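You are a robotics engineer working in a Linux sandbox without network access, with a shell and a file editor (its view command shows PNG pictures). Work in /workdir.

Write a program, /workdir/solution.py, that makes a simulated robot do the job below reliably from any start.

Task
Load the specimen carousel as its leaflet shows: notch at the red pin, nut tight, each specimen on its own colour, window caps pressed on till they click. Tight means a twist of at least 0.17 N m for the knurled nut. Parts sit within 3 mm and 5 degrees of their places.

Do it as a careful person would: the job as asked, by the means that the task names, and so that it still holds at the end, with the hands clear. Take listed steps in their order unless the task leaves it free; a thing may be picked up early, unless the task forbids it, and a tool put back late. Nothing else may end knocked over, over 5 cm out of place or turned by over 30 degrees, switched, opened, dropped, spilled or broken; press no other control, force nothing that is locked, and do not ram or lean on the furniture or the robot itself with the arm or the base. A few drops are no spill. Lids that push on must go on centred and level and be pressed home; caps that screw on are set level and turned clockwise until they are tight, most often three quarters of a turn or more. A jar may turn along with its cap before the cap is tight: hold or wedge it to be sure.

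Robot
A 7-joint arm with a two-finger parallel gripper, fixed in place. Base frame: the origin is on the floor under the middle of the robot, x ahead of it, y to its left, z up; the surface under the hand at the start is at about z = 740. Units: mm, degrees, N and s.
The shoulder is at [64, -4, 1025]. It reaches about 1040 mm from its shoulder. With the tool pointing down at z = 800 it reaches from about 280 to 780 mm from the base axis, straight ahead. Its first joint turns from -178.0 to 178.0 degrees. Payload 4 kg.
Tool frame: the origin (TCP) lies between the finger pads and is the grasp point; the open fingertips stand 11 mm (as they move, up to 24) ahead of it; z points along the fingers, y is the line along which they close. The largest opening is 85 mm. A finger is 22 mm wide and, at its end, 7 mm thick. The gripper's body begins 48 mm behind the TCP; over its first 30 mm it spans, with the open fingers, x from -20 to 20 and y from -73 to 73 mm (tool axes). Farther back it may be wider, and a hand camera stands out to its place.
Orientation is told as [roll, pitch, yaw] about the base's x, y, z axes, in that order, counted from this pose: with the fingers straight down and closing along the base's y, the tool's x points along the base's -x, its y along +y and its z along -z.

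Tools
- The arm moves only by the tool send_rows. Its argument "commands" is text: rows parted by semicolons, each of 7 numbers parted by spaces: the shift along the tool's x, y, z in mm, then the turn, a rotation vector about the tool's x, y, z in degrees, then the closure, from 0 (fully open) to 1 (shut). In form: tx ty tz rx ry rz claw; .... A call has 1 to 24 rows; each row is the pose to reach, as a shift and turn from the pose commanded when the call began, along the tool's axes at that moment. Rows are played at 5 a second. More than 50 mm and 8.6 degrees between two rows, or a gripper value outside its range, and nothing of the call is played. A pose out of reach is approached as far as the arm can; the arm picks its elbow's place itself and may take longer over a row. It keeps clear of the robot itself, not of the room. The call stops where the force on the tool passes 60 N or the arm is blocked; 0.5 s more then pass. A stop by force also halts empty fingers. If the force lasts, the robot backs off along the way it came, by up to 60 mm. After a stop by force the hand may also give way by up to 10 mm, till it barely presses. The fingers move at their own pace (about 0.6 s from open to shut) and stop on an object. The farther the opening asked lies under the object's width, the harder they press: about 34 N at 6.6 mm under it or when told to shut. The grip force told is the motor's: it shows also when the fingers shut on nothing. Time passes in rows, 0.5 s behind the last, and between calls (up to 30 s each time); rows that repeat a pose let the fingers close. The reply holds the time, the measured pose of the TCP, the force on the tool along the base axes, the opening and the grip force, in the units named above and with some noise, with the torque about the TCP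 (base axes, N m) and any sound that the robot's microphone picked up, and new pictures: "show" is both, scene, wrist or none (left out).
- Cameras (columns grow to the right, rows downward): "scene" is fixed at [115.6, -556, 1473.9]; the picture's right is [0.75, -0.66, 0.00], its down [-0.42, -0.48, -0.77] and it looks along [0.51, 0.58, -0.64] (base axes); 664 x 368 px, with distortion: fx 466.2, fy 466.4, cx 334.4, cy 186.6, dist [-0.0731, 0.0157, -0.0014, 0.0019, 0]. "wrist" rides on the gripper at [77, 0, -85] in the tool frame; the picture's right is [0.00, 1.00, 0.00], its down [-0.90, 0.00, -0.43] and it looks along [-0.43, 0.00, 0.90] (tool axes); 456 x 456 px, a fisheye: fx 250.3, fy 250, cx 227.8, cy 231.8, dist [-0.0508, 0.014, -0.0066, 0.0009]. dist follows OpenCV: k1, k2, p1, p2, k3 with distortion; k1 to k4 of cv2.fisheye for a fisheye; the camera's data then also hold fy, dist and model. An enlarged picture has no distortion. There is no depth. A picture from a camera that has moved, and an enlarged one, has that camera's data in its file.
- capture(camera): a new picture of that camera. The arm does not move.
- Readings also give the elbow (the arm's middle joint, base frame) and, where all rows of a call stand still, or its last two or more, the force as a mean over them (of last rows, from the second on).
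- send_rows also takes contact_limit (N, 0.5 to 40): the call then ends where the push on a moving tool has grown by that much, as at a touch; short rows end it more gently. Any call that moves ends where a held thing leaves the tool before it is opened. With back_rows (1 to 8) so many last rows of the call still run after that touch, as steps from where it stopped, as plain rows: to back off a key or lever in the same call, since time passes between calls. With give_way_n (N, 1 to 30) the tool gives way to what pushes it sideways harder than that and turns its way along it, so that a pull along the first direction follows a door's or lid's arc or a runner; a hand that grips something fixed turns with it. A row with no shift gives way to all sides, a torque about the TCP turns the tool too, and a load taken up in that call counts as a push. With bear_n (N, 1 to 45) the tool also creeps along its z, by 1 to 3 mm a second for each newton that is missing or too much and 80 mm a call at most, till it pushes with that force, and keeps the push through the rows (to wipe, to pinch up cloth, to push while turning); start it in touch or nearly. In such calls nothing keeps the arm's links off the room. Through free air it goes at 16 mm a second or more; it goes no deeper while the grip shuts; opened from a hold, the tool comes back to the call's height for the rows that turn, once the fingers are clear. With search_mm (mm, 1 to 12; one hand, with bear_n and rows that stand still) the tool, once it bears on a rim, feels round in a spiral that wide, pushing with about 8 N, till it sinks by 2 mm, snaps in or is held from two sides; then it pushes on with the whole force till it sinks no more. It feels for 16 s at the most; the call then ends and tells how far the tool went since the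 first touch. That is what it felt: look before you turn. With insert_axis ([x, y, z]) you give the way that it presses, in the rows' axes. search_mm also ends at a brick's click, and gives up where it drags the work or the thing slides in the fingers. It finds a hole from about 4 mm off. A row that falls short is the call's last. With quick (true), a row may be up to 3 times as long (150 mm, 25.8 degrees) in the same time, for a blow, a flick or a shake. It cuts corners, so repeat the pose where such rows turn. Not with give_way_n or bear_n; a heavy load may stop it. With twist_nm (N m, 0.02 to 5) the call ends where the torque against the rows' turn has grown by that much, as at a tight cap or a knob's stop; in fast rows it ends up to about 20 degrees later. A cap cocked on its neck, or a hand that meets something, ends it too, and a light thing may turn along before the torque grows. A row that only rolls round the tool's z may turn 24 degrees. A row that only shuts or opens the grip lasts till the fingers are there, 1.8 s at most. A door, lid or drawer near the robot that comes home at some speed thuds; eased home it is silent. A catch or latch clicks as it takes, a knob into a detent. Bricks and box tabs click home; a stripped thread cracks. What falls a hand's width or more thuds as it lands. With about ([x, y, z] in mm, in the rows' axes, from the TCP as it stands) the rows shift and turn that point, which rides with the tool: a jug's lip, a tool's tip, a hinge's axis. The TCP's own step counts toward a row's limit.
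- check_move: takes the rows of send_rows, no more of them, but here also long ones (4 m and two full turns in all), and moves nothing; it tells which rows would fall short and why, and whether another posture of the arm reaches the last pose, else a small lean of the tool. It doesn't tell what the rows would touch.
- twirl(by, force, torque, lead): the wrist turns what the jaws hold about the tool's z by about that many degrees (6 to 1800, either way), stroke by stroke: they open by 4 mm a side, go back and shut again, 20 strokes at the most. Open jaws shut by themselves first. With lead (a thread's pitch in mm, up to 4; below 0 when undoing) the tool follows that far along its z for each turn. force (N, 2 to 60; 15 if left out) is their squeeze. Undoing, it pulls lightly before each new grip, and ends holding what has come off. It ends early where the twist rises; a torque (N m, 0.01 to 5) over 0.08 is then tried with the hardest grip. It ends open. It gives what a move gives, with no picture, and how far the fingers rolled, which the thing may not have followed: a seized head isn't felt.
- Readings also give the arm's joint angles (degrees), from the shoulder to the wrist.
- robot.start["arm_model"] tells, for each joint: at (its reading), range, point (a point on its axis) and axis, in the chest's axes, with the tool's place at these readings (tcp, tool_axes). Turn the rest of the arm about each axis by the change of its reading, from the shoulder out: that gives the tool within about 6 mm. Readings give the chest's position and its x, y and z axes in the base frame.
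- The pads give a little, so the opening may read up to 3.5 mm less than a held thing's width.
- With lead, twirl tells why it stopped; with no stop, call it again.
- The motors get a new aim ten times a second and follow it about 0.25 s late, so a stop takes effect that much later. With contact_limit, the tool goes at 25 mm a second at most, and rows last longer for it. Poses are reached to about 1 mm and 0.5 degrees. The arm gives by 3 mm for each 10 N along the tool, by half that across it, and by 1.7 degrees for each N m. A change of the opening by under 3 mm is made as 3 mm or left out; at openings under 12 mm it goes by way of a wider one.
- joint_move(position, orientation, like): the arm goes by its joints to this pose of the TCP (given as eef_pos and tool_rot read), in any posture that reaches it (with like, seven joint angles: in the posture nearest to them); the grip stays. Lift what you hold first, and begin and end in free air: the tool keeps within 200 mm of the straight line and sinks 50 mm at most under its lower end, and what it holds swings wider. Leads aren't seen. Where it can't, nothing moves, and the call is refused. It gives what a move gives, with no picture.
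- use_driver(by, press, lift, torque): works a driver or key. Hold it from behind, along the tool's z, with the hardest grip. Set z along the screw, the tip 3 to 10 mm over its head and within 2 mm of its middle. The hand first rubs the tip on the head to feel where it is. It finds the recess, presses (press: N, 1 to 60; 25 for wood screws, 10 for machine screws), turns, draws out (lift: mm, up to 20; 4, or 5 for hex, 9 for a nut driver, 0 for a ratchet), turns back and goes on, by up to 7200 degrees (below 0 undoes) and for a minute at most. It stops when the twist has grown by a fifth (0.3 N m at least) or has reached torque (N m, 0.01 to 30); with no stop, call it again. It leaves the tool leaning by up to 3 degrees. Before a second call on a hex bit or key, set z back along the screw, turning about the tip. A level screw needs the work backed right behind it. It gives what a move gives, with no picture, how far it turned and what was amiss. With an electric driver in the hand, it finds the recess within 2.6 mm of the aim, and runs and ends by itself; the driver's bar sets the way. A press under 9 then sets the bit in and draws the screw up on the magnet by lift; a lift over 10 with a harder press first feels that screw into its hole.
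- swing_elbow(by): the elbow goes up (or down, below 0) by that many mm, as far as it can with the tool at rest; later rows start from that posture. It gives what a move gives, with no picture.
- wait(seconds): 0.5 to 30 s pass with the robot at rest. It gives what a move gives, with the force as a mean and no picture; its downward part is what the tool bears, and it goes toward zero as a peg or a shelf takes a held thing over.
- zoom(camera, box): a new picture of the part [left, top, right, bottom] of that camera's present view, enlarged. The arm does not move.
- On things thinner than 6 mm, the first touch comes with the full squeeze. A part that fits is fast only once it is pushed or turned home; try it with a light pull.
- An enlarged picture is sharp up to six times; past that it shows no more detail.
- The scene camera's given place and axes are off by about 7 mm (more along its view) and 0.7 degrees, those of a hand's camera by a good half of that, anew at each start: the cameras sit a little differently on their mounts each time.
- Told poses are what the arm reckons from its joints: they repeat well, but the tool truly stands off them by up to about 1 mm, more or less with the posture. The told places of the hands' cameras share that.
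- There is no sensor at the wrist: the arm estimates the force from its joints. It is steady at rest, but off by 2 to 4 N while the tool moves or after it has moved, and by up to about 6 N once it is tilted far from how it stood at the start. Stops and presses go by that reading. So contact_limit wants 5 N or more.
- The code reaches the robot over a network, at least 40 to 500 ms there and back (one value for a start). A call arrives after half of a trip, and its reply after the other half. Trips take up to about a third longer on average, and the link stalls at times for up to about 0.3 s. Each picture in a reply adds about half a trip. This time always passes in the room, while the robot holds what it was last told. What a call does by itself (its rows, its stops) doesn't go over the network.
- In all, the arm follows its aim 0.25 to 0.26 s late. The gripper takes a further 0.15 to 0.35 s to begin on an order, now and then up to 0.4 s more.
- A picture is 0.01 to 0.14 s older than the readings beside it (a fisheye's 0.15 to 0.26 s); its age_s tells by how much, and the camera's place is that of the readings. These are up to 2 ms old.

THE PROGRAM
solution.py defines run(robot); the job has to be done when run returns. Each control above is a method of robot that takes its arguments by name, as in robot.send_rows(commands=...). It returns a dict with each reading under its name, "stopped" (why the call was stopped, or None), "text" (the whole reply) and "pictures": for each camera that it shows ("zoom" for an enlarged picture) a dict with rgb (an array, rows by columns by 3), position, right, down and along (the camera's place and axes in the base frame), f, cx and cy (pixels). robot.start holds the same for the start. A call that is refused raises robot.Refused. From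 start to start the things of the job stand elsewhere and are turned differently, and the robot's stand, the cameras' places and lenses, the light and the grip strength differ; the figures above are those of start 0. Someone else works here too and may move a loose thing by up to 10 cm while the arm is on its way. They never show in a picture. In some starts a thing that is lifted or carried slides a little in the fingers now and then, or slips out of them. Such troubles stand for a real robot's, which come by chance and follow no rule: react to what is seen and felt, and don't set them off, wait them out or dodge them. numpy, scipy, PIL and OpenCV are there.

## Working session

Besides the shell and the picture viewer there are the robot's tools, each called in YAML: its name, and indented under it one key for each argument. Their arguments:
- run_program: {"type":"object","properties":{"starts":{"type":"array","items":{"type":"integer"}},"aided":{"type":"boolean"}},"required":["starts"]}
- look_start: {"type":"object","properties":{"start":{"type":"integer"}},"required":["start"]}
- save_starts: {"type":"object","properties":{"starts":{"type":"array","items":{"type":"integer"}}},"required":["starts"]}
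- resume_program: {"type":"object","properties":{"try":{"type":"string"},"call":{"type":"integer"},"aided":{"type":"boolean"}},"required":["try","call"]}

Start 0 reads:
t: 0.0
eef_pos: [347.5, 301.0, 997.1]
tool_rot: [0.1, 0.0, 0.0]
force: [0.0, 0.0, 0.0]
ft_torque: [0.0, 0.0, 0.0]
opening: 85.1
finger_force: 0.2
joint angles: [45.3, 17.4, -1.1, 95.0, 0.3, 67.6, 133.5]
elbow: [152.1, 84.9, 1426.1]
chest position: [-0.0, -0.1, 1024.8]
chest axes: [[1.0, -0.0004, 0.0], [0.0004, 1.0, 0.0], [0.0, 0.0, 1.0]]
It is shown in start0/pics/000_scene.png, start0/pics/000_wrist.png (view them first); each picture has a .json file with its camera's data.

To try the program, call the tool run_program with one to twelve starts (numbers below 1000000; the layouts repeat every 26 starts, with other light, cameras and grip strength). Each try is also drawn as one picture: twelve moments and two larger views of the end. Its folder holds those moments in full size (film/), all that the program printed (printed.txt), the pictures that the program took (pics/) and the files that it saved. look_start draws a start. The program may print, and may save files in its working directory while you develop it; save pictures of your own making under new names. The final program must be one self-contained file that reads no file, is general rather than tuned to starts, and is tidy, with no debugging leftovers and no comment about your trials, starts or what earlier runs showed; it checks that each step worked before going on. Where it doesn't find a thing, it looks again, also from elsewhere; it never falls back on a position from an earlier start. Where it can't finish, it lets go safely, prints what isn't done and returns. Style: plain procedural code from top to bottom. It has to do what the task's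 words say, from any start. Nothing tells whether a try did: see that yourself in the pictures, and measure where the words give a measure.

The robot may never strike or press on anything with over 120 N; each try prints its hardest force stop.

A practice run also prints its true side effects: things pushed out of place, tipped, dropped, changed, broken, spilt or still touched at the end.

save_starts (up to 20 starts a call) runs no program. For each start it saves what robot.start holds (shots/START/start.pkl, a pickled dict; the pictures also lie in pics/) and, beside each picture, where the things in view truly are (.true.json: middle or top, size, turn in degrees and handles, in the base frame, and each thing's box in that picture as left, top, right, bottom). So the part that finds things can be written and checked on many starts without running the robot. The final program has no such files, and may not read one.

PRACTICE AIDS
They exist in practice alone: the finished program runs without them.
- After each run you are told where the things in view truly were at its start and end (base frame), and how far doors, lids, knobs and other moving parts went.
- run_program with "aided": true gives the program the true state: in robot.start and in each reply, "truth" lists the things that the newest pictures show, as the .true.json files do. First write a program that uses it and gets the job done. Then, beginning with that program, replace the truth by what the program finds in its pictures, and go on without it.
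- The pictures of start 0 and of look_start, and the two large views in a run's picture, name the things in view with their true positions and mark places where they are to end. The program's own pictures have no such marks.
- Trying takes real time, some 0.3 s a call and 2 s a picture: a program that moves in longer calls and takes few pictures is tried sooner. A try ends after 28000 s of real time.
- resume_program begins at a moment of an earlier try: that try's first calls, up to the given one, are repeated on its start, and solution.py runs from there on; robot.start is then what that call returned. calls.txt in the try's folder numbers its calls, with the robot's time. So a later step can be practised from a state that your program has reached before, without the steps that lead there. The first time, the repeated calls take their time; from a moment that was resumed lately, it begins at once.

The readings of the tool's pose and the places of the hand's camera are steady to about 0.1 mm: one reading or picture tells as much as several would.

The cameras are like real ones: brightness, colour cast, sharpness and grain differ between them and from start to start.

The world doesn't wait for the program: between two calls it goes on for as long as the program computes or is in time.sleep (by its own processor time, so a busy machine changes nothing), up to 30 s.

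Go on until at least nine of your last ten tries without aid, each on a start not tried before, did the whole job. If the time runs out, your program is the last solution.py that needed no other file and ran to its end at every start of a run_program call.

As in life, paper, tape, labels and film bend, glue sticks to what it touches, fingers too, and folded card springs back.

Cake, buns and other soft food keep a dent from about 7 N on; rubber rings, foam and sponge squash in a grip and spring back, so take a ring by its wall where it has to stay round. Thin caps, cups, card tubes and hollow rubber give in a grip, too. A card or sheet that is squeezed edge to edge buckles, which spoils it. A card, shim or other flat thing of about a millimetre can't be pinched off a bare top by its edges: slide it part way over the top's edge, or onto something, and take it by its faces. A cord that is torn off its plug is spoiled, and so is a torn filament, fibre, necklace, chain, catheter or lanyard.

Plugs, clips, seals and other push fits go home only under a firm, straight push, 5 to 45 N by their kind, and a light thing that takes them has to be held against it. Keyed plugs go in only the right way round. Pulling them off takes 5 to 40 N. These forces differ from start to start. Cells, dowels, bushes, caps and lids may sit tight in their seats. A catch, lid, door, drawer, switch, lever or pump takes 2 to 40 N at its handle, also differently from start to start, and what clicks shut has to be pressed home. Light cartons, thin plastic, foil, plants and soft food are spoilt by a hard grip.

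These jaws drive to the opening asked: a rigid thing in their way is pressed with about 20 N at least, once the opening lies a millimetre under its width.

```bash
cd /workdir; ls -laR . | head -50; cat start0/pics/*.json; nproc; python3 -V
```

```text
.:
total 16
drwxr-xr-x  4 agent agent 4096 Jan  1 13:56 .
drwxr-xr-x 22 root  root  4096 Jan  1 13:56 ..
drwxr-xr-x  2 agent agent 4096 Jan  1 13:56 pics
drwxr-xr-x  3 agent agent 4096 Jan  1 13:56 start0

./pics:
total 8
drwxr-xr-x 2 agent agent 4096 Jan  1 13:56 .
drwxr-xr-x 4 agent agent 4096 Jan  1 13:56 ..

./start0:
total 12
drwxr-xr-x 3 agent agent 4096 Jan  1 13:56 .
drwxr-xr-x 4 agent agent 4096 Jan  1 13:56 ..
drwxr-xr-x 2 agent agent 4096 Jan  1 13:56 pics

./start0/pics:
total 624
drwxr-xr-x 2 agent agent   4096 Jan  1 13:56 .
drwxr-xr-x 3 agent agent   4096 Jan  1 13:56 ..
-rw-r--r-- 1 agent agent    274 Jan  1  1970 000_scene.json
-rw-r--r-- 1 agent agent 391770 Jan  1  1970 000_scene.png
-rw-r--r-- 1 agent agent    266 Jan  1  1970 000_wrist.json
-rw-r--r-- 1 agent agent 226183 Jan  1  1970 000_wrist.png
{"position": [115.6, -556.0, 1473.9], "right": [0.749, -0.6625, 0.0], "down": [-0.4217, -0.4767, -0.7713], "along": [0.511, 0.5777, -0.6365], "f": 466.2, "cx": 334.4, "cy": 186.6, "fy": 466.4, "dist": [-0.0731, 0.0157, -0.0014, 0.0019, 0], "model": "radial", "age_s": 0.121}{"position": [270.7, 300.3, 1081.6], "right": [-0.0001, 1.0, 0.0008], "down": [0.9029, -0.0002, 0.43], "along": [0.43, 0.0008, -0.9029], "f": 250.3, "cx": 227.8, "cy": 231.8, "fy": 250.0, "dist": [-0.0508, 0.014, -0.0066, 0.0009], "model": "fisheye", "age_s": 0.227}2
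Python 3.13.15
```

View /workdir/start0/pics/000_scene.png

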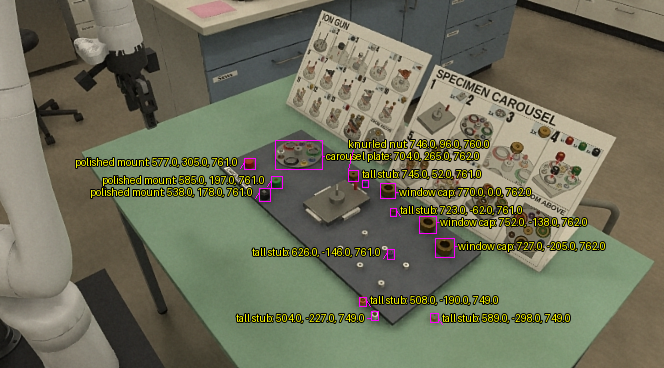

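View /workdir/start0/pics/000_wrist.png

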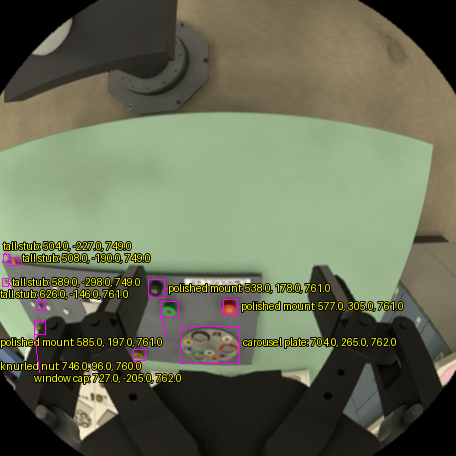

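save_starts:
  starts: [0,1,2,3,4,5,6,7,8,9,10,11,12]

```text
shots/0: start.pkl, pics/000_scene.true.json, pics/000_wrist.true.json
shots/1: start.pkl, pics/000_scene.true.json, pics/000_wrist.true.json
shots/2: start.pkl, pics/000_scene.true.json, pics/000_wrist.true.json
shots/3: start.pkl, pics/000_scene.true.json, pics/000_wrist.true.json
shots/4: start.pkl, pics/000_scene.true.json, pics/000_wrist.true.json
shots/5: start.pkl, pics/000_scene.true.json, pics/000_wrist.true.json
shots/6: start.pkl, pics/000_scene.true.json, pics/000_wrist.true.json
shots/7: start.pkl, pics/000_scene.true.json, pics/000_wrist.true.json
shots/8: start.pkl, pics/000_scene.true.json, pics/000_wrist.true.json
shots/9: start.pkl, pics/000_scene.true.json, pics/000_wrist.true.json
shots/10: start.pkl, pics/000_scene.true.json, pics/000_wrist.true.json
shots/11: start.pkl, pics/000_scene.true.json, pics/000_wrist.true.json
shots/12: start.pkl, pics/000_scene.true.json, pics/000_wrist.true.json
```

look_start:
  start: 1

```text
t: 0.0
eef_pos: [445.4, -114.7, 1068.3]
tool_rot: [0.0, 0.0, 0.0]
force: [0.0, 0.0, 0.0]
ft_torque: [0.0, 0.0, 0.0]
opening: 85.2
finger_force: 0.1
joint angles: [14.3, 14.3, 40.5, 88.9, -9.4, 80.3, -153.0]
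elbow: [166.0, 20.0, 1432.0]
chest position: [-0.1, 0.1, 1024.7]
chest axes: [[1.0, -0.0004, 0.0], [0.0004, 1.0, 0.0], [0.0, 0.0, 1.0]]
pictures: runs/002_start1/pics/000_scene.png, runs/002_start1/pics/000_wrist.png
```

```bash
cd /workdir; ls -R shots/0 runs; cat shots/0/pics/000_scene.true.json; echo; python3 -c "
import pickle
d=pickle.load(open('shots/0/start.pkl','rb'))
for k,v in d.items():
    if k!='pictures': print(k,v)
for k,v in d['pictures'].items(): print(k,{a:(b if a!='rgb' else b.shape) for a,b in v.items()})
"
```

```text
runs:
002_start1

runs/002_start1:
pics

runs/002_start1/pics:
000_scene.json
000_scene.png
000_wrist.json
000_wrist.png

shots/0:
pics
start.pkl

shots/0/pics:
000_scene.json
000_scene.png
000_scene.true.json
000_wrist.json
000_wrist.png
000_wrist.true.json
{"time_s": 0.0, "things": [{"name": "carousel plate", "centre": [704.0, 265.0, 762.0], "size": [124.0, 124.0, 21.0], "yaw": -65.0, "tilt": 0, "foot_top_z": [752.0, 773.0], "box": [275, 140, 322, 169]}, {"name": "polished mount", "centre": [538.0, 178.0, 761.0], "size": [25.0, 25.0, 18.0], "yaw": 94.0, "tilt": 0, "foot_top_z": [752.0, 770.0], "box": [259, 188, 270, 201]}, {"name": "polished mount", "centre": [585.0, 197.0, 761.0], "size": [25.0, 25.0, 18.0], "yaw": 151.0, "tilt": 0, "foot_top_z": [752.0, 770.0], "box": [271, 176, 282, 188]}, {"name": "polished mount", "centre": [577.0, 305.0, 761.0], "size": [25.0, 25.0, 18.0], "yaw": -90.0, "tilt": 0, "foot_top_z": [752.0, 770.0], "box": [244, 158, 255, 169]}, {"name": "tall stub", "centre": [589.0, -298.0, 749.0], "size": [13.0, 13.0, 18.0], "yaw": 36.0, "tilt": 180, "foot_top_z": [740.0, 758.0], "box": [430, 313, 438, 322]}, {"name": "tall stub", "centre": [745.0, 52.0, 761.0], "size": [13.0, 13.0, 18.0], "yaw": 23.0, "tilt": 0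, "foot_top_z": [752.0, 770.0], "box": [362, 180, 368, 187]}, {"name": "tall stub", "centre": [508.0, -190.0, 749.0], "size": [13.0, 13.0, 18.0], "yaw": 45.0, "tilt": 0, "foot_top_z": [740.0, 758.0], "box": [359, 297, 366, 306]}, {"name": "tall stub", "centre": [626.0, -146.0, 761.0], "size": [13.0, 13.0, 18.0], "yaw": -4.0, "tilt": 0, "foot_top_z": [752.0, 770.0], "box": [387, 249, 394, 259]}, {"name": "tall stub", "centre": [504.0, -227.0, 749.0], "size": [13.0, 13.0, 18.0], "yaw": -170.0, "tilt": 0, "foot_top_z": [740.0, 758.0], "box": [371, 311, 378, 320]}, {"name": "tall stub", "centre": [723.0, -62.0, 761.0], "size": [13.0, 13.0, 18.0], "yaw": 18.0, "tilt": 0, "foot_top_z": [752.0, 770.0], "box": [390, 208, 396, 216]}, {"name": "knurled nut", "centre": [746.0, 96.0, 760.0], "size": [24.0, 24.0, 16.0], "yaw": -159.0, "tilt": 0, "foot_top_z": [752.0, 768.0], "box": [348, 170, 358, 181]}, {"name": "window cap", "centre": [770.0, 0.0, 762.0], "size": [33.0, 33.0, 20.0], "yaw": 66.0, "tilt": 0, "foot_top_z": [752.0, 772.0], "box": [380, 183, 395, 198]}, {"name": "window cap", "centre": [752.0, -138.0, 762.0], "size": [33.0, 33.0, 20.0], "yaw": 79.0, "tilt": 0, "foot_top_z": [752.0, 772.0], "box": [419, 216, 436, 233]}, {"name": "window cap", "centre": [727.0, -205.0, 762.0], "size": [33.0, 33.0, 20.0], "yaw": -90.0, "tilt": 0, "foot_top_z": [752.0, 772.0], "box": [435, 238, 454, 257]}]}
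stopped None
text t: 0.0
eef_pos: [347.5, 301.0, 997.1]
tool_rot: [0.1, 0.0, 0.0]
force: [0.0, 0.0, 0.0]
ft_torque: [0.0, 0.0, 0.0]
opening: 85.1
finger_force: 0.2
joint angles: [45.3, 17.4, -1.1, 95.0, 0.3, 67.6, 133.5]
elbow: [152.1, 84.9, 1426.1]
chest position: [-0.0, -0.1, 1024.8]
chest axes: [[1.0, -0.0004, 0.0], [0.0004, 1.0, 0.0], [0.0, 0.0, 1.0]]
t 0.0
eef_pos [347.5, 301.0, 997.1]
tool_rot [0.1, 0.0, 0.0]
force [0.0, 0.0, 0.0]
ft_torque [0.0, 0.0, 0.0]
opening 85.1
finger_force 0.2
joint angles [45.3, 17.4, -1.1, 95.0, 0.3, 67.6, 133.5]
elbow [152.1, 84.9, 1426.1]
chest position [-0.0, -0.1, 1024.8]
chest axes [[1.0, -0.0004, 0.0], [0.0004, 1.0, 0.0], [0.0, 0.0, 1.0]]
arm_model {'at': [45.28, 17.36, -1.12, 95.01, 0.32, 67.59, 133.5], 'range': [[-175.0, 175.0], [-126.0, 126.0], [-175.0, 175.0], [2.0, 145.0], [-175.0, 175.0], [-117.0, 117.0], [-175.0, 175.0]], 'point': [[60.0, 0.0, -128.4], [63.8, -3.8, 0.0], [112.5, 36.3, 200.8], [152.1, 85.4, 401.6], [280.2, 229.5, 322.3], [347.5, 300.7, 282.0], [347.4, 301.0, 114.6]], 'axis': [[0.0, 0.0, 1.0], [-0.7106, 0.7036, 0.0], [-0.21, -0.2121, -0.9544], [-0.7236, 0.6902, 0.0058], [-0.6367, -0.6706, 0.3806], [-0.725, 0.6887, 0.0007], [0.0, -0.001, 1.0]], 'slides': [False, False, False, False, False, False, False], 'tcp': [347.4, 301.1, -27.5], 'tool_axes': [[-1.0, 0.0005, 0.0], [0.0005, 1.0, 0.001], [0.0, 0.001, -1.0]]}
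scene {'position': array([ 115.6, -556. , 1473.9]), 'right': array([ 0.749 , -0.6625,  0.    ]), 'down': array([-0.4217, -0.4767, -0.7713]), 'along': array([ 0.511 ,  0.5777, -0.6365]), 'f': 466.2, 'cx': 334.4, 'cy': 186.6, 'fy': 466.4, 'dist': array([-0.0731,  0.0157, -0.0014,  0.0019,  0.    ]), 'model': 'radial', 'age_s': 0.121, 'rgb': (368, 664, 3)}
wrist {'position': array([ 270.7,  300.3, 1081.6]), 'right': array([-1.e-04,  1.e+00,  8.e-04]), 'down': array([ 9.029e-01, -2.000e-04,  4.300e-01]), 'along': array([ 4.300e-01,  8.000e-04, -9.029e-01]), 'f': 250.3, 'cx': 227.8, 'cy': 231.8, 'fy': 250.0, 'dist': array([-0.0508,  0.014 , -0.0066,  0.0009]), 'model': 'fisheye', 'age_s': 0.227, 'rgb': (456, 456, 3)}
```

View /workdir/runs/002_start1/pics/000_scene.png

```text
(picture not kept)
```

```bash
cd /workdir; cat > solution.py <<'E'
def run(robot):
    for box in ([400,55,620,275],[420,60,520,160],[500,85,620,205],[390,120,500,230],[470,170,590,280],[280,5,440,165],[295,170,385,235],[235,130,335,210],[340,160,460,260],[330,220,450,330]):
        r=robot.zoom(camera="scene",box=box)
        p=r["pictures"]["zoom"]
        print({a:(b if a!='rgb' else b.shape) for a,b in p.items()})
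    print(r["text"])
    print(robot.start["truth"])
E
python3 - <<'E'
import json,glob
for s in range(13):
    seen=[]
    print('---',s)
    for c in ('scene','wrist'):
        for t in json.load(open(f'/workdir/shots/{s}/pics/000_{c}.true.json'))['things']:
            k=(t['name'],tuple(t['centre']))
            if k in seen: continue
            seen.append(k); print(t['name'],t['centre'],t['size'],t['yaw'],t['tilt'],{a:b for a,b in t.items() if a not in('name','centre','size','yaw','tilt','box','foot_top_z')})
E
```

```text
--- 0
carousel plate [704.0, 265.0, 762.0] [124.0, 124.0, 21.0] -65.0 0 {}
polished mount [538.0, 178.0, 761.0] [25.0, 25.0, 18.0] 94.0 0 {}
polished mount [585.0, 197.0, 761.0] [25.0, 25.0, 18.0] 151.0 0 {}
polished mount [577.0, 305.0, 761.0] [25.0, 25.0, 18.0] -90.0 0 {}
tall stub [589.0, -298.0, 749.0] [13.0, 13.0, 18.0] 36.0 180 {}
tall stub [745.0, 52.0, 761.0] [13.0, 13.0, 18.0] 23.0 0 {}
tall stub [508.0, -190.0, 749.0] [13.0, 13.0, 18.0] 45.0 0 {}
tall stub [626.0, -146.0, 761.0] [13.0, 13.0, 18.0] -4.0 0 {}
tall stub [504.0, -227.0, 749.0] [13.0, 13.0, 18.0] -170.0 0 {}
tall stub [723.0, -62.0, 761.0] [13.0, 13.0, 18.0] 18.0 0 {}
knurled nut [746.0, 96.0, 760.0] [24.0, 24.0, 16.0] -159.0 0 {}
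window cap [770.0, 0.0, 762.0] [33.0, 33.0, 20.0] 66.0 0 {}
window cap [752.0, -138.0, 762.0] [33.0, 33.0, 20.0] 79.0 0 {}
window cap [727.0, -205.0, 762.0] [33.0, 33.0, 20.0] -90.0 0 {}
--- 1
carousel plate [704.0, 265.0, 762.0] [124.0, 124.0, 21.0] -65.0 0 {}
polished mount [577.0, 240.0, 761.0] [25.0, 25.0, 18.0] -90.0 0 {}
polished mount [570.0, 195.0, 761.0] [25.0, 25.0, 18.0] 30.0 0 {}
polished mount [577.0, 305.0, 761.0] [25.0, 25.0, 18.0] -90.0 0 {}
tall stub [631.0, -298.0, 749.0] [13.0, 13.0, 18.0] 104.0 0 {}
tall stub [733.0, 141.0, 761.0] [13.0, 13.0, 18.0] -71.0 0 {}
tall stub [577.0, -270.0, 749.0] [13.0, 13.0, 18.0] -9.0 0 {}
tall stub [510.0, -125.0, 749.0] [13.0, 13.0, 18.0] 170.0 0 {}
tall stub [471.0, -98.0, 749.0] [13.0, 13.0, 18.0] 61.0 0 {}
tall stub [639.0, -23.0, 761.0] [13.0, 13.0, 18.0] -66.0 0 {}
knurled nut [763.0, 89.0, 760.0] [24.0, 24.0, 16.0] -67.0 0 {}
window cap [723.0, -87.0, 762.0] [33.0, 33.0, 20.0] 180.0 0 {}
window cap [727.0, -135.0, 762.0] [33.0, 33.0, 20.0] -90.0 0 {}
window cap [747.0, -247.0, 762.0] [33.0, 33.0, 20.0] -40.0 0 {}
loading stand [652.0, 50.0, 781.0] [90.0, 130.0, 59.0] -90.0 0 {}
carousel kit board [652.0, 50.0, 750.0] [620.0, 270.0, 21.0] -90.0 0 {}
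--- 2
carousel plate [704.0, 215.0, 762.0] [124.0, 124.0, 21.0] -65.0 0 {}
polished mount [577.0, 190.0, 761.0] [25.0, 25.0, 18.0] -90.0 0 {}
polished mount [520.0, 140.0, 761.0] [25.0, 25.0, 18.0] 77.0 0 {}
polished mount [577.0, 255.0, 761.0] [25.0, 25.0, 18.0] -90.0 0 {}
tall stub [477.0, -248.0, 749.0] [13.0, 13.0, 18.0] 70.0 0 {}
tall stub [809.0, -121.0, 749.0] [13.0, 13.0, 18.0] 68.0 0 {}
tall stub [583.0, -186.0, 761.0] [13.0, 13.0, 18.0] 106.0 0 {}
tall stub [597.0, -244.0, 761.0] [13.0, 13.0, 18.0] -149.0 0 {}
tall stub [468.0, -191.0, 749.0] [13.0, 13.0, 18.0] -3.0 0 {}
tall stub [667.0, 92.0, 761.0] [13.0, 13.0, 18.0] -135.0 0 {}
knurled nut [758.0, 99.0, 760.0] [24.0, 24.0, 16.0] -135.0 0 {}
window cap [770.0, -50.0, 762.0] [33.0, 33.0, 20.0] 155.0 0 {}
window cap [727.0, -185.0, 762.0] [33.0, 33.0, 20.0] -90.0 0 {}
window cap [774.0, -239.0, 762.0] [33.0, 33.0, 20.0] -104.0 0 {}
--- 3
carousel plate [704.0, 265.0, 762.0] [124.0, 124.0, 21.0] -65.0 0 {}
polished mount [577.0, 240.0, 761.0] [25.0, 25.0, 18.0] -90.0 0 {}
polished mount [577.0, 175.0, 761.0] [25.0, 25.0, 18.0] -90.0 0 {}
polished mount [489.0, 185.0, 752.0] [25.0, 25.0, 18.0] -95.0 90 {}
tall stub [604.0, -246.0, 761.0] [13.0, 13.0, 18.0] -13.0 0 {}
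tall stub [820.0, 109.0, 749.0] [13.0, 13.0, 18.0] 153.0 0 {}
tall stub [546.0, -131.0, 761.0] [13.0, 13.0, 18.0] 1.0 0 {}
tall stub [463.0, -175.0, 749.0] [13.0, 13.0, 18.0] -73.0 0 {}
tall stub [611.0, -151.0, 761.0] [13.0, 13.0, 18.0] 72.0 0 {}
tall stub [802.0, -71.0, 749.0] [13.0, 13.0, 18.0] -73.0 0 {}
knurled nut [714.0, 125.0, 760.0] [24.0, 24.0, 16.0] -30.0 0 {}
window cap [774.0, -9.0, 762.0] [33.0, 33.0, 20.0] 25.0 0 {}
window cap [751.0, -120.0, 762.0] [33.0, 33.0, 20.0] 27.0 0 {}
window cap [752.0, -271.0, 757.0] [33.0, 33.0, 20.0] -163.0 31 {}
--- 4
carousel plate [704.0, 165.0, 762.0] [124.0, 124.0, 21.0] -65.0 0 {}
polished mount [528.0, 80.0, 761.0] [25.0, 25.0, 18.0] 153.0 0 {}
polished mount [500.0, 128.0, 749.0] [25.0, 25.0, 18.0] 49.0 0 {}
polished mount [577.0, 205.0, 761.0] [25.0, 25.0, 18.0] -90.0 0 {}
tall stub [631.0, -400.0, 749.0] [13.0, 13.0, 18.0] -46.0 0 {}
tall stub [736.0, -133.0, 761.0] [13.0, 13.0, 18.0] 27.0 0 {}
tall stub [506.0, -331.0, 749.0] [13.0, 13.0, 18.0] -46.0 0 {}
tall stub [586.0, -303.0, 761.0] [13.0, 13.0, 18.0] 97.0 0 {}
tall stub [525.0, -369.0, 749.0] [13.0, 13.0, 18.0] 80.0 0 {}
tall stub [658.0, -159.0, 761.0] [13.0, 13.0, 18.0] -54.0 0 {}
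knurled nut [660.0, 53.0, 760.0] [24.0, 24.0, 16.0] 124.0 0 {}
window cap [772.0, -179.0, 762.0] [33.0, 33.0, 20.0] 38.0 0 {}
window cap [770.0, -296.0, 762.0] [33.0, 33.0, 20.0] 119.0 0 {}
window cap [739.0, -379.0, 750.0] [33.0, 33.0, 20.0] -11.0 0 {}
loading stand [652.0, -50.0, 781.0] [90.0, 130.0, 59.0] -90.0 0 {}
carousel kit board [652.0, -50.0, 750.0] [620.0, 270.0, 21.0] -90.0 0 {}
--- 5
carousel plate [704.0, 215.0, 762.0] [124.0, 124.0, 21.0] -65.0 0 {}
polished mount [577.0, 190.0, 761.0] [25.0, 25.0, 18.0] -90.0 0 {}
polished mount [577.0, 125.0, 761.0] [25.0, 25.0, 18.0] -90.0 0 {}
polished mount [577.0, 255.0, 761.0] [25.0, 25.0, 18.0] -90.0 0 {}
tall stub [565.0, -286.0, 761.0] [13.0, 13.0, 18.0] 134.0 0 {}
tall stub [589.0, -137.0, 761.0] [13.0, 13.0, 18.0] -3.0 0 {}
tall stub [497.0, -281.0, 749.0] [13.0, 13.0, 18.0] -155.0 0 {}
tall stub [574.0, -204.0, 761.0] [13.0, 13.0, 18.0] -145.0 0 {}
tall stub [509.0, -319.0, 749.0] [13.0, 13.0, 18.0] -89.0 0 {}
tall stub [557.0, -129.0, 761.0] [13.0, 13.0, 18.0] 61.0 0 {}
knurled nut [768.0, 49.0, 760.0] [24.0, 24.0, 16.0] -64.0 0 {}
window cap [731.0, -97.0, 762.0] [33.0, 33.0, 20.0] 129.0 0 {}
window cap [760.0, -189.0, 762.0] [33.0, 33.0, 20.0] -94.0 0 {}
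window cap [766.0, -273.0, 762.0] [33.0, 33.0, 20.0] 87.0 0 {}
--- 6
carousel plate [704.0, 315.0, 762.0] [124.0, 124.0, 21.0] -65.0 0 {}
polished mount [498.0, 320.0, 749.0] [25.0, 25.0, 18.0] -167.0 0 {}
polished mount [528.0, 227.0, 761.0] [25.0, 25.0, 18.0] -16.0 0 {}
polished mount [573.0, 240.0, 761.0] [25.0, 25.0, 18.0] 171.0 0 {}
tall stub [593.0, -86.0, 761.0] [13.0, 13.0, 18.0] -113.0 0 {}
tall stub [758.0, 101.0, 761.0] [13.0, 13.0, 18.0] -84.0 0 {}
tall stub [480.0, -175.0, 749.0] [13.0, 13.0, 18.0] 42.0 0 {}
tall stub [546.0, -183.0, 761.0] [13.0, 13.0, 18.0] -146.0 0 {}
tall stub [634.0, -183.0, 761.0] [13.0, 13.0, 18.0] -54.0 0 {}
tall stub [826.0, 128.0, 749.0] [13.0, 13.0, 18.0] 150.0 0 {}
knurled nut [664.0, 189.0, 760.0] [24.0, 24.0, 16.0] -112.0 0 {}
window cap [706.0, 13.0, 762.0] [33.0, 33.0, 20.0] 67.0 0 {}
window cap [761.0, -80.0, 762.0] [33.0, 33.0, 20.0] -35.0 0 {}
window cap [764.0, -223.0, 757.0] [33.0, 33.0, 20.0] -90.0 28 {}
--- 7
carousel plate [685.0, -310.0, 762.0] [124.0, 124.0, 21.0] -110.0 0 {}
polished mount [578.0, -238.0, 761.0] [25.0, 25.0, 18.0] -135.0 0 {}
polished mount [528.0, -248.0, 761.0] [25.0, 25.0, 18.0] 54.0 0 {}
polished mount [624.0, -192.0, 761.0] [25.0, 25.0, 18.0] -135.0 0 {}
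tall stub [214.0, -580.0, 761.0] [13.0, 13.0, 18.0] -102.0 0 {}
tall stub [470.0, -542.0, 761.0] [13.0, 13.0, 18.0] 74.0 0 {}
tall stub [221.0, -633.0, 749.0] [13.0, 13.0, 18.0] -74.0 0 {}
tall stub [273.0, -601.0, 761.0] [13.0, 13.0, 18.0] -56.0 0 {}
tall stub [321.0, -478.0, 761.0] [13.0, 13.0, 18.0] -110.0 0 {}
tall stub [581.0, -512.0, 761.0] [13.0, 13.0, 18.0] -25.0 0 {}
knurled nut [635.0, -430.0, 760.0] [24.0, 24.0, 16.0] 163.0 0 {}
window cap [511.0, -561.0, 762.0] [33.0, 33.0, 20.0] -119.0 0 {}
window cap [434.0, -597.0, 762.0] [33.0, 33.0, 20.0] -45.0 0 {}
window cap [319.0, -702.0, 757.0] [33.0, 33.0, 20.0] -123.0 31 {}
loading stand [496.0, -426.0, 781.0] [90.0, 130.0, 59.0] -135.0 0 {}
carousel kit board [496.0, -426.0, 750.0] [620.0, 270.0, 21.0] -135.0 0 {}
--- 8
carousel plate [704.0, 215.0, 762.0] [124.0, 124.0, 21.0] -65.0 0 {}
polished mount [577.0, 190.0, 761.0] [25.0, 25.0, 18.0] -90.0 0 {}
polished mount [577.0, 125.0, 761.0] [25.0, 25.0, 18.0] -90.0 0 {}
polished mount [500.0, 277.0, 749.0] [25.0, 25.0, 18.0] -145.0 0 {}
tall stub [623.0, -327.0, 749.0] [13.0, 13.0, 18.0] 117.0 0 {}
tall stub [683.0, -66.0, 761.0] [13.0, 13.0, 18.0] -111.0 0 {}
tall stub [552.0, -277.0, 761.0] [13.0, 13.0, 18.0] 102.0 0 {}
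tall stub [598.0, -267.0, 761.0] [13.0, 13.0, 18.0] -10.0 0 {}
tall stub [603.0, -231.0, 761.0] [13.0, 13.0, 18.0] 164.0 0 {}
tall stub [777.0, -35.0, 761.0] [13.0, 13.0, 18.0] -56.0 0 {}
knurled nut [702.0, 89.0, 760.0] [24.0, 24.0, 16.0] 160.0 0 {}
window cap [727.0, -115.0, 762.0] [33.0, 33.0, 20.0] -90.0 0 {}
window cap [752.0, -185.0, 762.0] [33.0, 33.0, 20.0] -21.0 0 {}
window cap [744.0, -324.0, 756.0] [33.0, 33.0, 20.0] 154.0 26 {}
loading stand [652.0, 0.0, 781.0] [90.0, 130.0, 59.0] -90.0 0 {}
--- 9
carousel plate [704.0, 215.0, 762.0] [124.0, 124.0, 21.0] -65.0 0 {}
polished mount [502.0, 224.0, 749.0] [25.0, 25.0, 18.0] 10.0 0 {}
polished mount [577.0, 125.0, 761.0] [25.0, 25.0, 18.0] -90.0 0 {}
polished mount [577.0, 255.0, 761.0] [25.0, 25.0, 18.0] -90.0 0 {}
tall stub [469.0, -199.0, 746.0] [13.0, 13.0, 18.0] 57.0 90 {}
tall stub [658.0, -97.0, 761.0] [13.0, 13.0, 18.0] -41.0 0 {}
tall stub [532.0, -283.0, 761.0] [13.0, 13.0, 18.0] -146.0 0 {}
tall stub [479.0, -222.0, 749.0] [13.0, 13.0, 18.0] -1.0 0 {}
tall stub [633.0, -220.0, 761.0] [13.0, 13.0, 18.0] -11.0 0 {}
tall stub [797.0, 108.0, 749.0] [13.0, 13.0, 18.0] -127.0 0 {}
knurled nut [665.0, 95.0, 760.0] [24.0, 24.0, 16.0] 93.0 0 {}
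window cap [751.0, -42.0, 762.0] [33.0, 33.0, 20.0] -169.0 0 {}
window cap [727.0, -185.0, 762.0] [33.0, 33.0, 20.0] -90.0 0 {}
window cap [716.0, -255.0, 762.0] [33.0, 33.0, 20.0] -27.0 0 {}
loading stand [652.0, 0.0, 781.0] [90.0, 130.0, 59.0] -90.0 0 {}
carousel kit board [652.0, 0.0, 750.0] [620.0, 270.0, 21.0] -90.0 0 {}
--- 10
carousel plate [685.0, -310.0, 762.0] [124.0, 124.0, 21.0] -110.0 0 {}
polished mount [578.0, -238.0, 761.0] [25.0, 25.0, 18.0] -135.0 0 {}
polished mount [532.0, -284.0, 761.0] [25.0, 25.0, 18.0] -135.0 0 {}
polished mount [624.0, -192.0, 761.0] [25.0, 25.0, 18.0] -135.0 0 {}
tall stub [222.0, -612.0, 749.0] [13.0, 13.0, 18.0] 40.0 0 {}
tall stub [440.0, -467.0, 761.0] [13.0, 13.0, 18.0] -83.0 0 {}
tall stub [274.0, -554.0, 761.0] [13.0, 13.0, 18.0] -28.0 0 {}
tall stub [241.0, -424.0, 749.0] [13.0, 13.0, 18.0] -116.0 0 {}
tall stub [334.0, -521.0, 761.0] [13.0, 13.0, 18.0] 29.0 0 {}
tall stub [542.0, -547.0, 761.0] [13.0, 13.0, 18.0] 94.0 0 {}
knurled nut [633.0, -445.0, 760.0] [24.0, 24.0, 16.0] -152.0 0 {}
window cap [476.0, -530.0, 762.0] [33.0, 33.0, 20.0] -81.0 0 {}
window cap [456.0, -612.0, 762.0] [33.0, 33.0, 20.0] -28.0 0 {}
window cap [369.0, -659.0, 762.0] [33.0, 33.0, 20.0] -135.0 0 {}
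loading stand [496.0, -426.0, 781.0] [90.0, 130.0, 59.0] -135.0 0 {}
carousel kit board [496.0, -426.0, 750.0] [620.0, 270.0, 21.0] -135.0 0 {}
--- 11
carousel plate [704.0, 265.0, 762.0] [124.0, 124.0, 21.0] -65.0 0 {}
polished mount [577.0, 240.0, 761.0] [25.0, 25.0, 18.0] -90.0 0 {}
polished mount [577.0, 175.0, 761.0] [25.0, 25.0, 18.0] -90.0 0 {}
polished mount [577.0, 305.0, 761.0] [25.0, 25.0, 18.0] -90.0 0 {}
tall stub [591.0, -181.0, 761.0] [13.0, 13.0, 18.0] -156.0 0 {}
tall stub [824.0, 35.0, 749.0] [13.0, 13.0, 18.0] -30.0 0 {}
tall stub [484.0, -135.0, 749.0] [13.0, 13.0, 18.0] -169.0 0 {}
tall stub [539.0, -236.0, 761.0] [13.0, 13.0, 18.0] 7.0 0 {}
tall stub [588.0, -259.0, 761.0] [13.0, 13.0, 18.0] -79.0 0 {}
tall stub [820.0, 95.0, 749.0] [13.0, 13.0, 18.0] 140.0 0 {}
knurled nut [722.0, 150.0, 760.0] [24.0, 24.0, 16.0] -90.0 0 {}
window cap [767.0, -47.0, 762.0] [33.0, 33.0, 20.0] 140.0 0 {}
window cap [714.0, -136.0, 762.0] [33.0, 33.0, 20.0] 32.0 0 {}
window cap [730.0, -255.0, 762.0] [33.0, 33.0, 20.0] 134.0 0 {}
--- 12
carousel plate [754.0, 265.0, 762.0] [124.0, 124.0, 21.0] -65.0 0 {}
polished mount [543.0, 179.0, 752.0] [25.0, 25.0, 18.0] 91.0 90 {}
polished mount [627.0, 175.0, 761.0] [25.0, 25.0, 18.0] -90.0 0 {}
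polished mount [627.0, 305.0, 761.0] [25.0, 25.0, 18.0] -90.0 0 {}
tall stub [584.0, -144.0, 761.0] [13.0, 13.0, 18.0] -64.0 0 {}
tall stub [826.0, 80.0, 761.0] [13.0, 13.0, 18.0] -156.0 0 {}
tall stub [520.0, -141.0, 749.0] [13.0, 13.0, 18.0] 115.0 0 {}
tall stub [583.0, -116.0, 761.0] [13.0, 13.0, 18.0] 6.0 0 {}
tall stub [537.0, -106.0, 749.0] [13.0, 13.0, 18.0] -47.0 0 {}
tall stub [569.0, -78.0, 761.0] [13.0, 13.0, 18.0] -145.0 0 {}
knurled nut [697.0, 148.0, 760.0] [24.0, 24.0, 16.0] 149.0 0 {}
window cap [777.0, -102.0, 762.0] [33.0, 33.0, 20.0] -77.0 0 {}
window cap [759.0, -166.0, 762.0] [33.0, 33.0, 20.0] 110.0 0 {}
window cap [782.0, -231.0, 762.0] [33.0, 33.0, 20.0] 169.0 0 {}
```

run_program:
  starts: [0]
  aided: true

```text
start 0: the program ran to its end; ended at 4 s after 10 calls; force stops 0; side effects: none; picture: runs/003_start0/film.png
truly, at the start (base frame, mm): carousel plate middle [704.0, 265.0, 762.0], turned -65.0 degrees; polished mount middle [538.0, 178.0, 761.0], turned 94.0 degrees; polished mount middle [585.0, 197.0, 761.0], turned 151.0 degrees; polished mount middle [577.0, 305.0, 761.0], turned -90.0 degrees; tall stub middle [589.0, -298.0, 749.0], turned 36.0 degrees; tall stub middle [745.0, 52.0, 761.0], turned 23.0 degrees; tall stub middle [508.0, -190.0, 749.0], turned 45.0 degrees; tall stub middle [626.0, -146.0, 761.0], turned -4.0 degrees; tall stub middle [504.0, -227.0, 749.0], turned -170.0 degrees; tall stub middle [723.0, -62.0, 761.0], turned 18.0 degrees; knurled nut middle [746.0, 96.0, 760.0], turned -159.0 degrees; window cap middle [770.0, 0.0, 762.0], turned 66.0 degrees; window cap middle [752.0, -138.0, 762.0], turned 79.0 degrees; window cap middle [727.0, -205.0, 762.0], turned -90.0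 degrees
truly, at the end (base frame, mm): carousel plate middle [704.0, 265.0, 762.0], turned -65.0 degrees; polished mount middle [538.0, 178.0, 761.0], turned 94.0 degrees; polished mount middle [585.0, 197.0, 761.0], turned 151.0 degrees; polished mount middle [577.0, 305.0, 761.0], turned -90.0 degrees; tall stub middle [589.0, -298.0, 749.0], turned 36.0 degrees; tall stub middle [745.0, 52.0, 761.0], turned 23.0 degrees; tall stub middle [508.0, -190.0, 749.0], turned 45.0 degrees; tall stub middle [626.0, -146.0, 761.0], turned -4.0 degrees; tall stub middle [504.0, -227.0, 749.0], turned -170.0 degrees; tall stub middle [723.0, -62.0, 761.0], turned 18.0 degrees; knurled nut middle [746.0, 96.0, 760.0], turned -159.0 degrees; window cap middle [770.0, 0.0, 762.0], turned 66.0 degrees; window cap middle [752.0, -138.0, 762.0], turned 79.0 degrees; window cap middle [727.0, -205.0, 762.0], turned -90.0 degrees
6. , 1473.9]), 'right': array([ 0.749 , -0.6625,  0.    ]), 'down': array([-0.4217, -0.4767, -0.7713]), 'along': array([ 0.511 ,  0.5777, -0.6365]), 'f': 1717.1, 'cx': 89.0, 'cy': 98.1, 'age_s': 0.096, 'rgb': (370, 664, 3)}
{'position': array([ 115.6, -556. , 1473.9]), 'right': array([ 0.749 , -0.6625,  0.    ]), 'down': array([-0.4217, -0.4767, -0.7713]), 'along': array([ 0.511 ,  0.5777, -0.6365]), 'f': 1546.2, 'cx': 145.8, 'cy': -111.0, 'age_s': 0.121, 'rgb': (370, 664, 3)}
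3.32 times; it has an f, cx and cy of its own
[{'name': 'carousel plate', 'centre': [704.0, 265.0, 762.0], 'size': [124.0, 124.0, 21.0], 'yaw': -65.0, 'tilt': 0, 'foot_top_z': [752.0, 773.0]}, {'name': 'polished mount', 'centre': [538.0, 178.0, 761.0], 'size': [25.0, 25.0, 18.0], 'yaw': 94.0, 'tilt': 0, 'foot_top_z': [752.0, 770.0]}, {'name': 'polished mount', 'centre': [585.0, 197.0, 761.0], 'size': [25.0, 25.0, 18.0], 'yaw': 151.0, 'tilt': 0, 'foot_top_z': [752.0, 770.0]}, {'name': 'polished mount', 'centre': [577.0, 305.0, 761.0], 'size': [25.0, 25.0, 18.0], 'yaw': -90.0, 'tilt': 0, 'foot_top_z': [752.0, 770.0]}, {'name': 'tall stub', 'centre': [589.0, -298.0, 749.0], 'size': [13.0, 13.0, 18.0], 'yaw': 36.0, 'tilt': 180, 'foot_top_z': [740.0, 758.0]}, {'name': 'tall stub', 'centre': [745.0, 52.0, 761.0], 'size': [13.0, 13.0, 18.0], 'yaw': 23.0, 'tilt': 0, 'foot_top_z': [752.0, 770.0]}, {'name': 'tall stub', 'centre': [508.0, -190.0, 749.0], 'size': [13.0, 13.0, 18.0], 'yaw': 45.0, 'tilt': 0, 'foot_top_z': [740.0, 758.0]}, {'name': 'tall stub', 'centre': [626.0, -146.0, 761.0], 'size': [13.0, 13.0, 18.0], 'yaw': -4.0, 'tilt': 0, 'foot_top_z': [752.0, 770.0]}, {'name': 'tall stub', 'centre': [504.0, -227.0, 749.0], 'size': [13.0, 13.0, 18.0], 'yaw': -170.0, 'tilt': 0, 'foot_top_z': [740.0, 758.0]}, {'name': 'tall stub', 'centre': [723.0, -62.0, 761.0], 'size': [13.0, 13.0, 18.0], 'yaw': 18.0, 'tilt': 0, 'foot_top_z': [752.0, 770.0]}, {'name': 'knurled nut', 'centre': [746.0, 96.0, 760.0], 'size': [24.0, 24.0, 16.0], 'yaw': -159.0, 'tilt': 0, 'foot_top_z': [752.0, 768.0]}, {'name': 'window cap', 'centre': [770.0, 0.0, 762.0], 'size': [33.0, 33.0, 20.0], 'yaw': 66.0, 'tilt': 0, 'foot_top_z': [752.0, 772.0]}, {'name': 'window cap', 'centre': [752.0, -138.0, 762.0], 'size':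 [33.0, 33.0, 20.0], 'yaw': 79.0, 'tilt': 0, 'foot_top_z': [752.0, 772.0]}, {'name': 'window cap', 'centre': [727.0, -205.0, 762.0], 'size': [33.0, 33.0, 20.0], 'yaw': -90.0, 'tilt': 0, 'foot_top_z': [752.0, 772.0]}]
```

```bash
cd /workdir; ls -R runs/003_start0 | head -60; cat runs/003_start0/printed.txt | cut -c1-300 | head
```

```text
runs/003_start0:
calls.txt
film
film.png
pics
printed.txt
solution.py

runs/003_start0/film:
00_0s.png
01_0s.png
02_0s.png
03_0s.png
04_0s.png
05_0s.png
06_4s.png
07_4s.png
08_4s.png
09_4s.png
10_4s.png
11_4s.png

runs/003_start0/pics:
000_scene.json
000_scene.png
000_wrist.json
000_wrist.png
001_zoom.json
001_zoom.png
002_zoom.json
002_zoom.png
003_zoom.json
003_zoom.png
004_zoom.json
004_zoom.png
005_zoom.json
005_zoom.png
006_zoom.json
006_zoom.png
007_zoom.json
007_zoom.png
008_zoom.json
008_zoom.png
009_zoom.json
009_zoom.png
010_zoom.json
010_zoom.png
{'position': array([ 115.6, -556. , 1473.9]), 'right': array([ 0.749 , -0.6625,  0.    ]), 'down': array([-0.4217, -0.4767, -0.7713]), 'along': array([ 0.511 ,  0.5777, -0.6365]), 'f': 763.3, 'cx': 86.1, 'cy': 221.0, 'age_s': 0.115, 'rgb': (370, 664, 3)}
{'position': array([ 115.6, -556. , 1473.9]), 'right': array([ 0.749 , -0.6625,  0.    ]), 'down': array([-0.4217, -0.4767, -0.7713]), 'along': array([ 0.511 ,  0.5777, -0.6365]), 'f': 1699.9, 'cx': -167.3, 'cy': 467.3, 'age_s': 0.117, 'rgb': (370, 664, 3)}
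{'position': array([ 115.6, -556. , 1473.9]), 'right': array([ 0.749 , -0.6625,  0.    ]), 'down': array([-0.4217, -0.4767, -0.7713]), 'along': array([ 0.511 ,  0.5777, -0.6365]), 'f': 1402.4, 'cx': -359.6, 'cy': 312.7, 'age_s': 0.119, 'rgb': (370, 664, 3)}
{'position': array([ 115.6, -556. , 1473.9]), 'right': array([ 0.749 , -0.6625,  0.    ]), 'down': array([-0.4217, -0.4767, -0.7713]), 'along': array([ 0.511 ,  0.5777, -0.6365]), 'f': 1556.9, 'cx': -39.8, 'cy': 223.8, 'age_s': 0.121, 'rgb': (370, 664, 3)}
{'position': array([ 115.6, -556. , 1473.9]), 'right': array([ 0.749 , -0.6625,  0.    ]), 'down': array([-0.4217, -0.4767, -0.7713]), 'along': array([ 0.511 ,  0.5777, -0.6365]), 'f': 1534.5, 'cx': -322.0, 'cy': 54.9, 'age_s': 0.099, 'rgb': (370, 664, 3)}
{'position': array([ 115.6, -556. , 1473.9]), 'right': array([ 0.749 , -0.6625,  0.    ]), 'down': array([-0.4217, -0.4767, -0.7713]), 'along': array([ 0.511 ,  0.5777, -0.6365]), 'f': 1064.8, 'cx': 273.0, 'cy': 419.4, 'age_s': 0.124, 'rgb': (370, 664, 3)}
{'position': array([ 115.6, -556. , 1473.9]), 'right': array([ 0.749 , -0.6625,  0.    ]), 'down': array([-0.4217, -0.4767, -0.7713]), 'along': array([ 0.511 ,  0.5777, -0.6365]), 'f': 2653.0, 'cx': 300.1, 'cy': 94.6, 'age_s': 0.116, 'rgb': (370, 664, 3)}
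{'position': array([ 115.6, -556. , 1473.9]), 'right': array([ 0.749 , -0.6625,  0.    ]), 'down': array([-0.4217, -0.4767, -0.7713]), 'along': array([ 0.511 ,  0.5777, -0.6365]), 'f': 2148.7, 'cx': 560.9, 'cy': 261.9, 'age_s': 0.118, 'rgb': (370, 664, 3)}
{'position': array([ 115.6, -556. , 1473.9]), 'right': array([ 0.749 , -0.6625,  0.    ]), 'down': array([-0.4217, -0.4767, -0.7713]), 'along': array([ 0.511 ,  0.5777, -0.6365]), 'f': 1717.1, 'cx': 89.0, 'cy': 98.1, 'age_s': 0.096, 'rgb': (370, 664, 3)}
{'position': array([ 115.6, -556. , 1473.9]), 'right': array([ 0.749 , -0.6625,  0.    ]), 'down': array([-0.4217, -0.4767, -0.7713]), 'along': array([ 0.511 ,  0.5777, -0.6365]), 'f': 1546.2, 'cx': 145.8, 'cy': -111.0, 'age_s': 0.121, 'rgb': (370, 664, 3)}
```

View /workdir/runs/003_start0/pics/001_zoom.png

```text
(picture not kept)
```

View /workdir/runs/003_start0/pics/002_zoom.png

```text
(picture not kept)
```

View /workdir/runs/003_start0/pics/003_zoom.png

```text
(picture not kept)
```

View /workdir/runs/003_start0/pics/004_zoom.png

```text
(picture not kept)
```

View /workdir/runs/003_start0/pics/005_zoom.png

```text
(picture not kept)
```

View /workdir/runs/003_start0/pics/007_zoom.png

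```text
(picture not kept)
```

View /workdir/runs/003_start0/pics/008_zoom.png

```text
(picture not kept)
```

View /workdir/runs/003_start0/pics/009_zoom.png

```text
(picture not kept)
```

View /workdir/runs/003_start0/pics/010_zoom.png

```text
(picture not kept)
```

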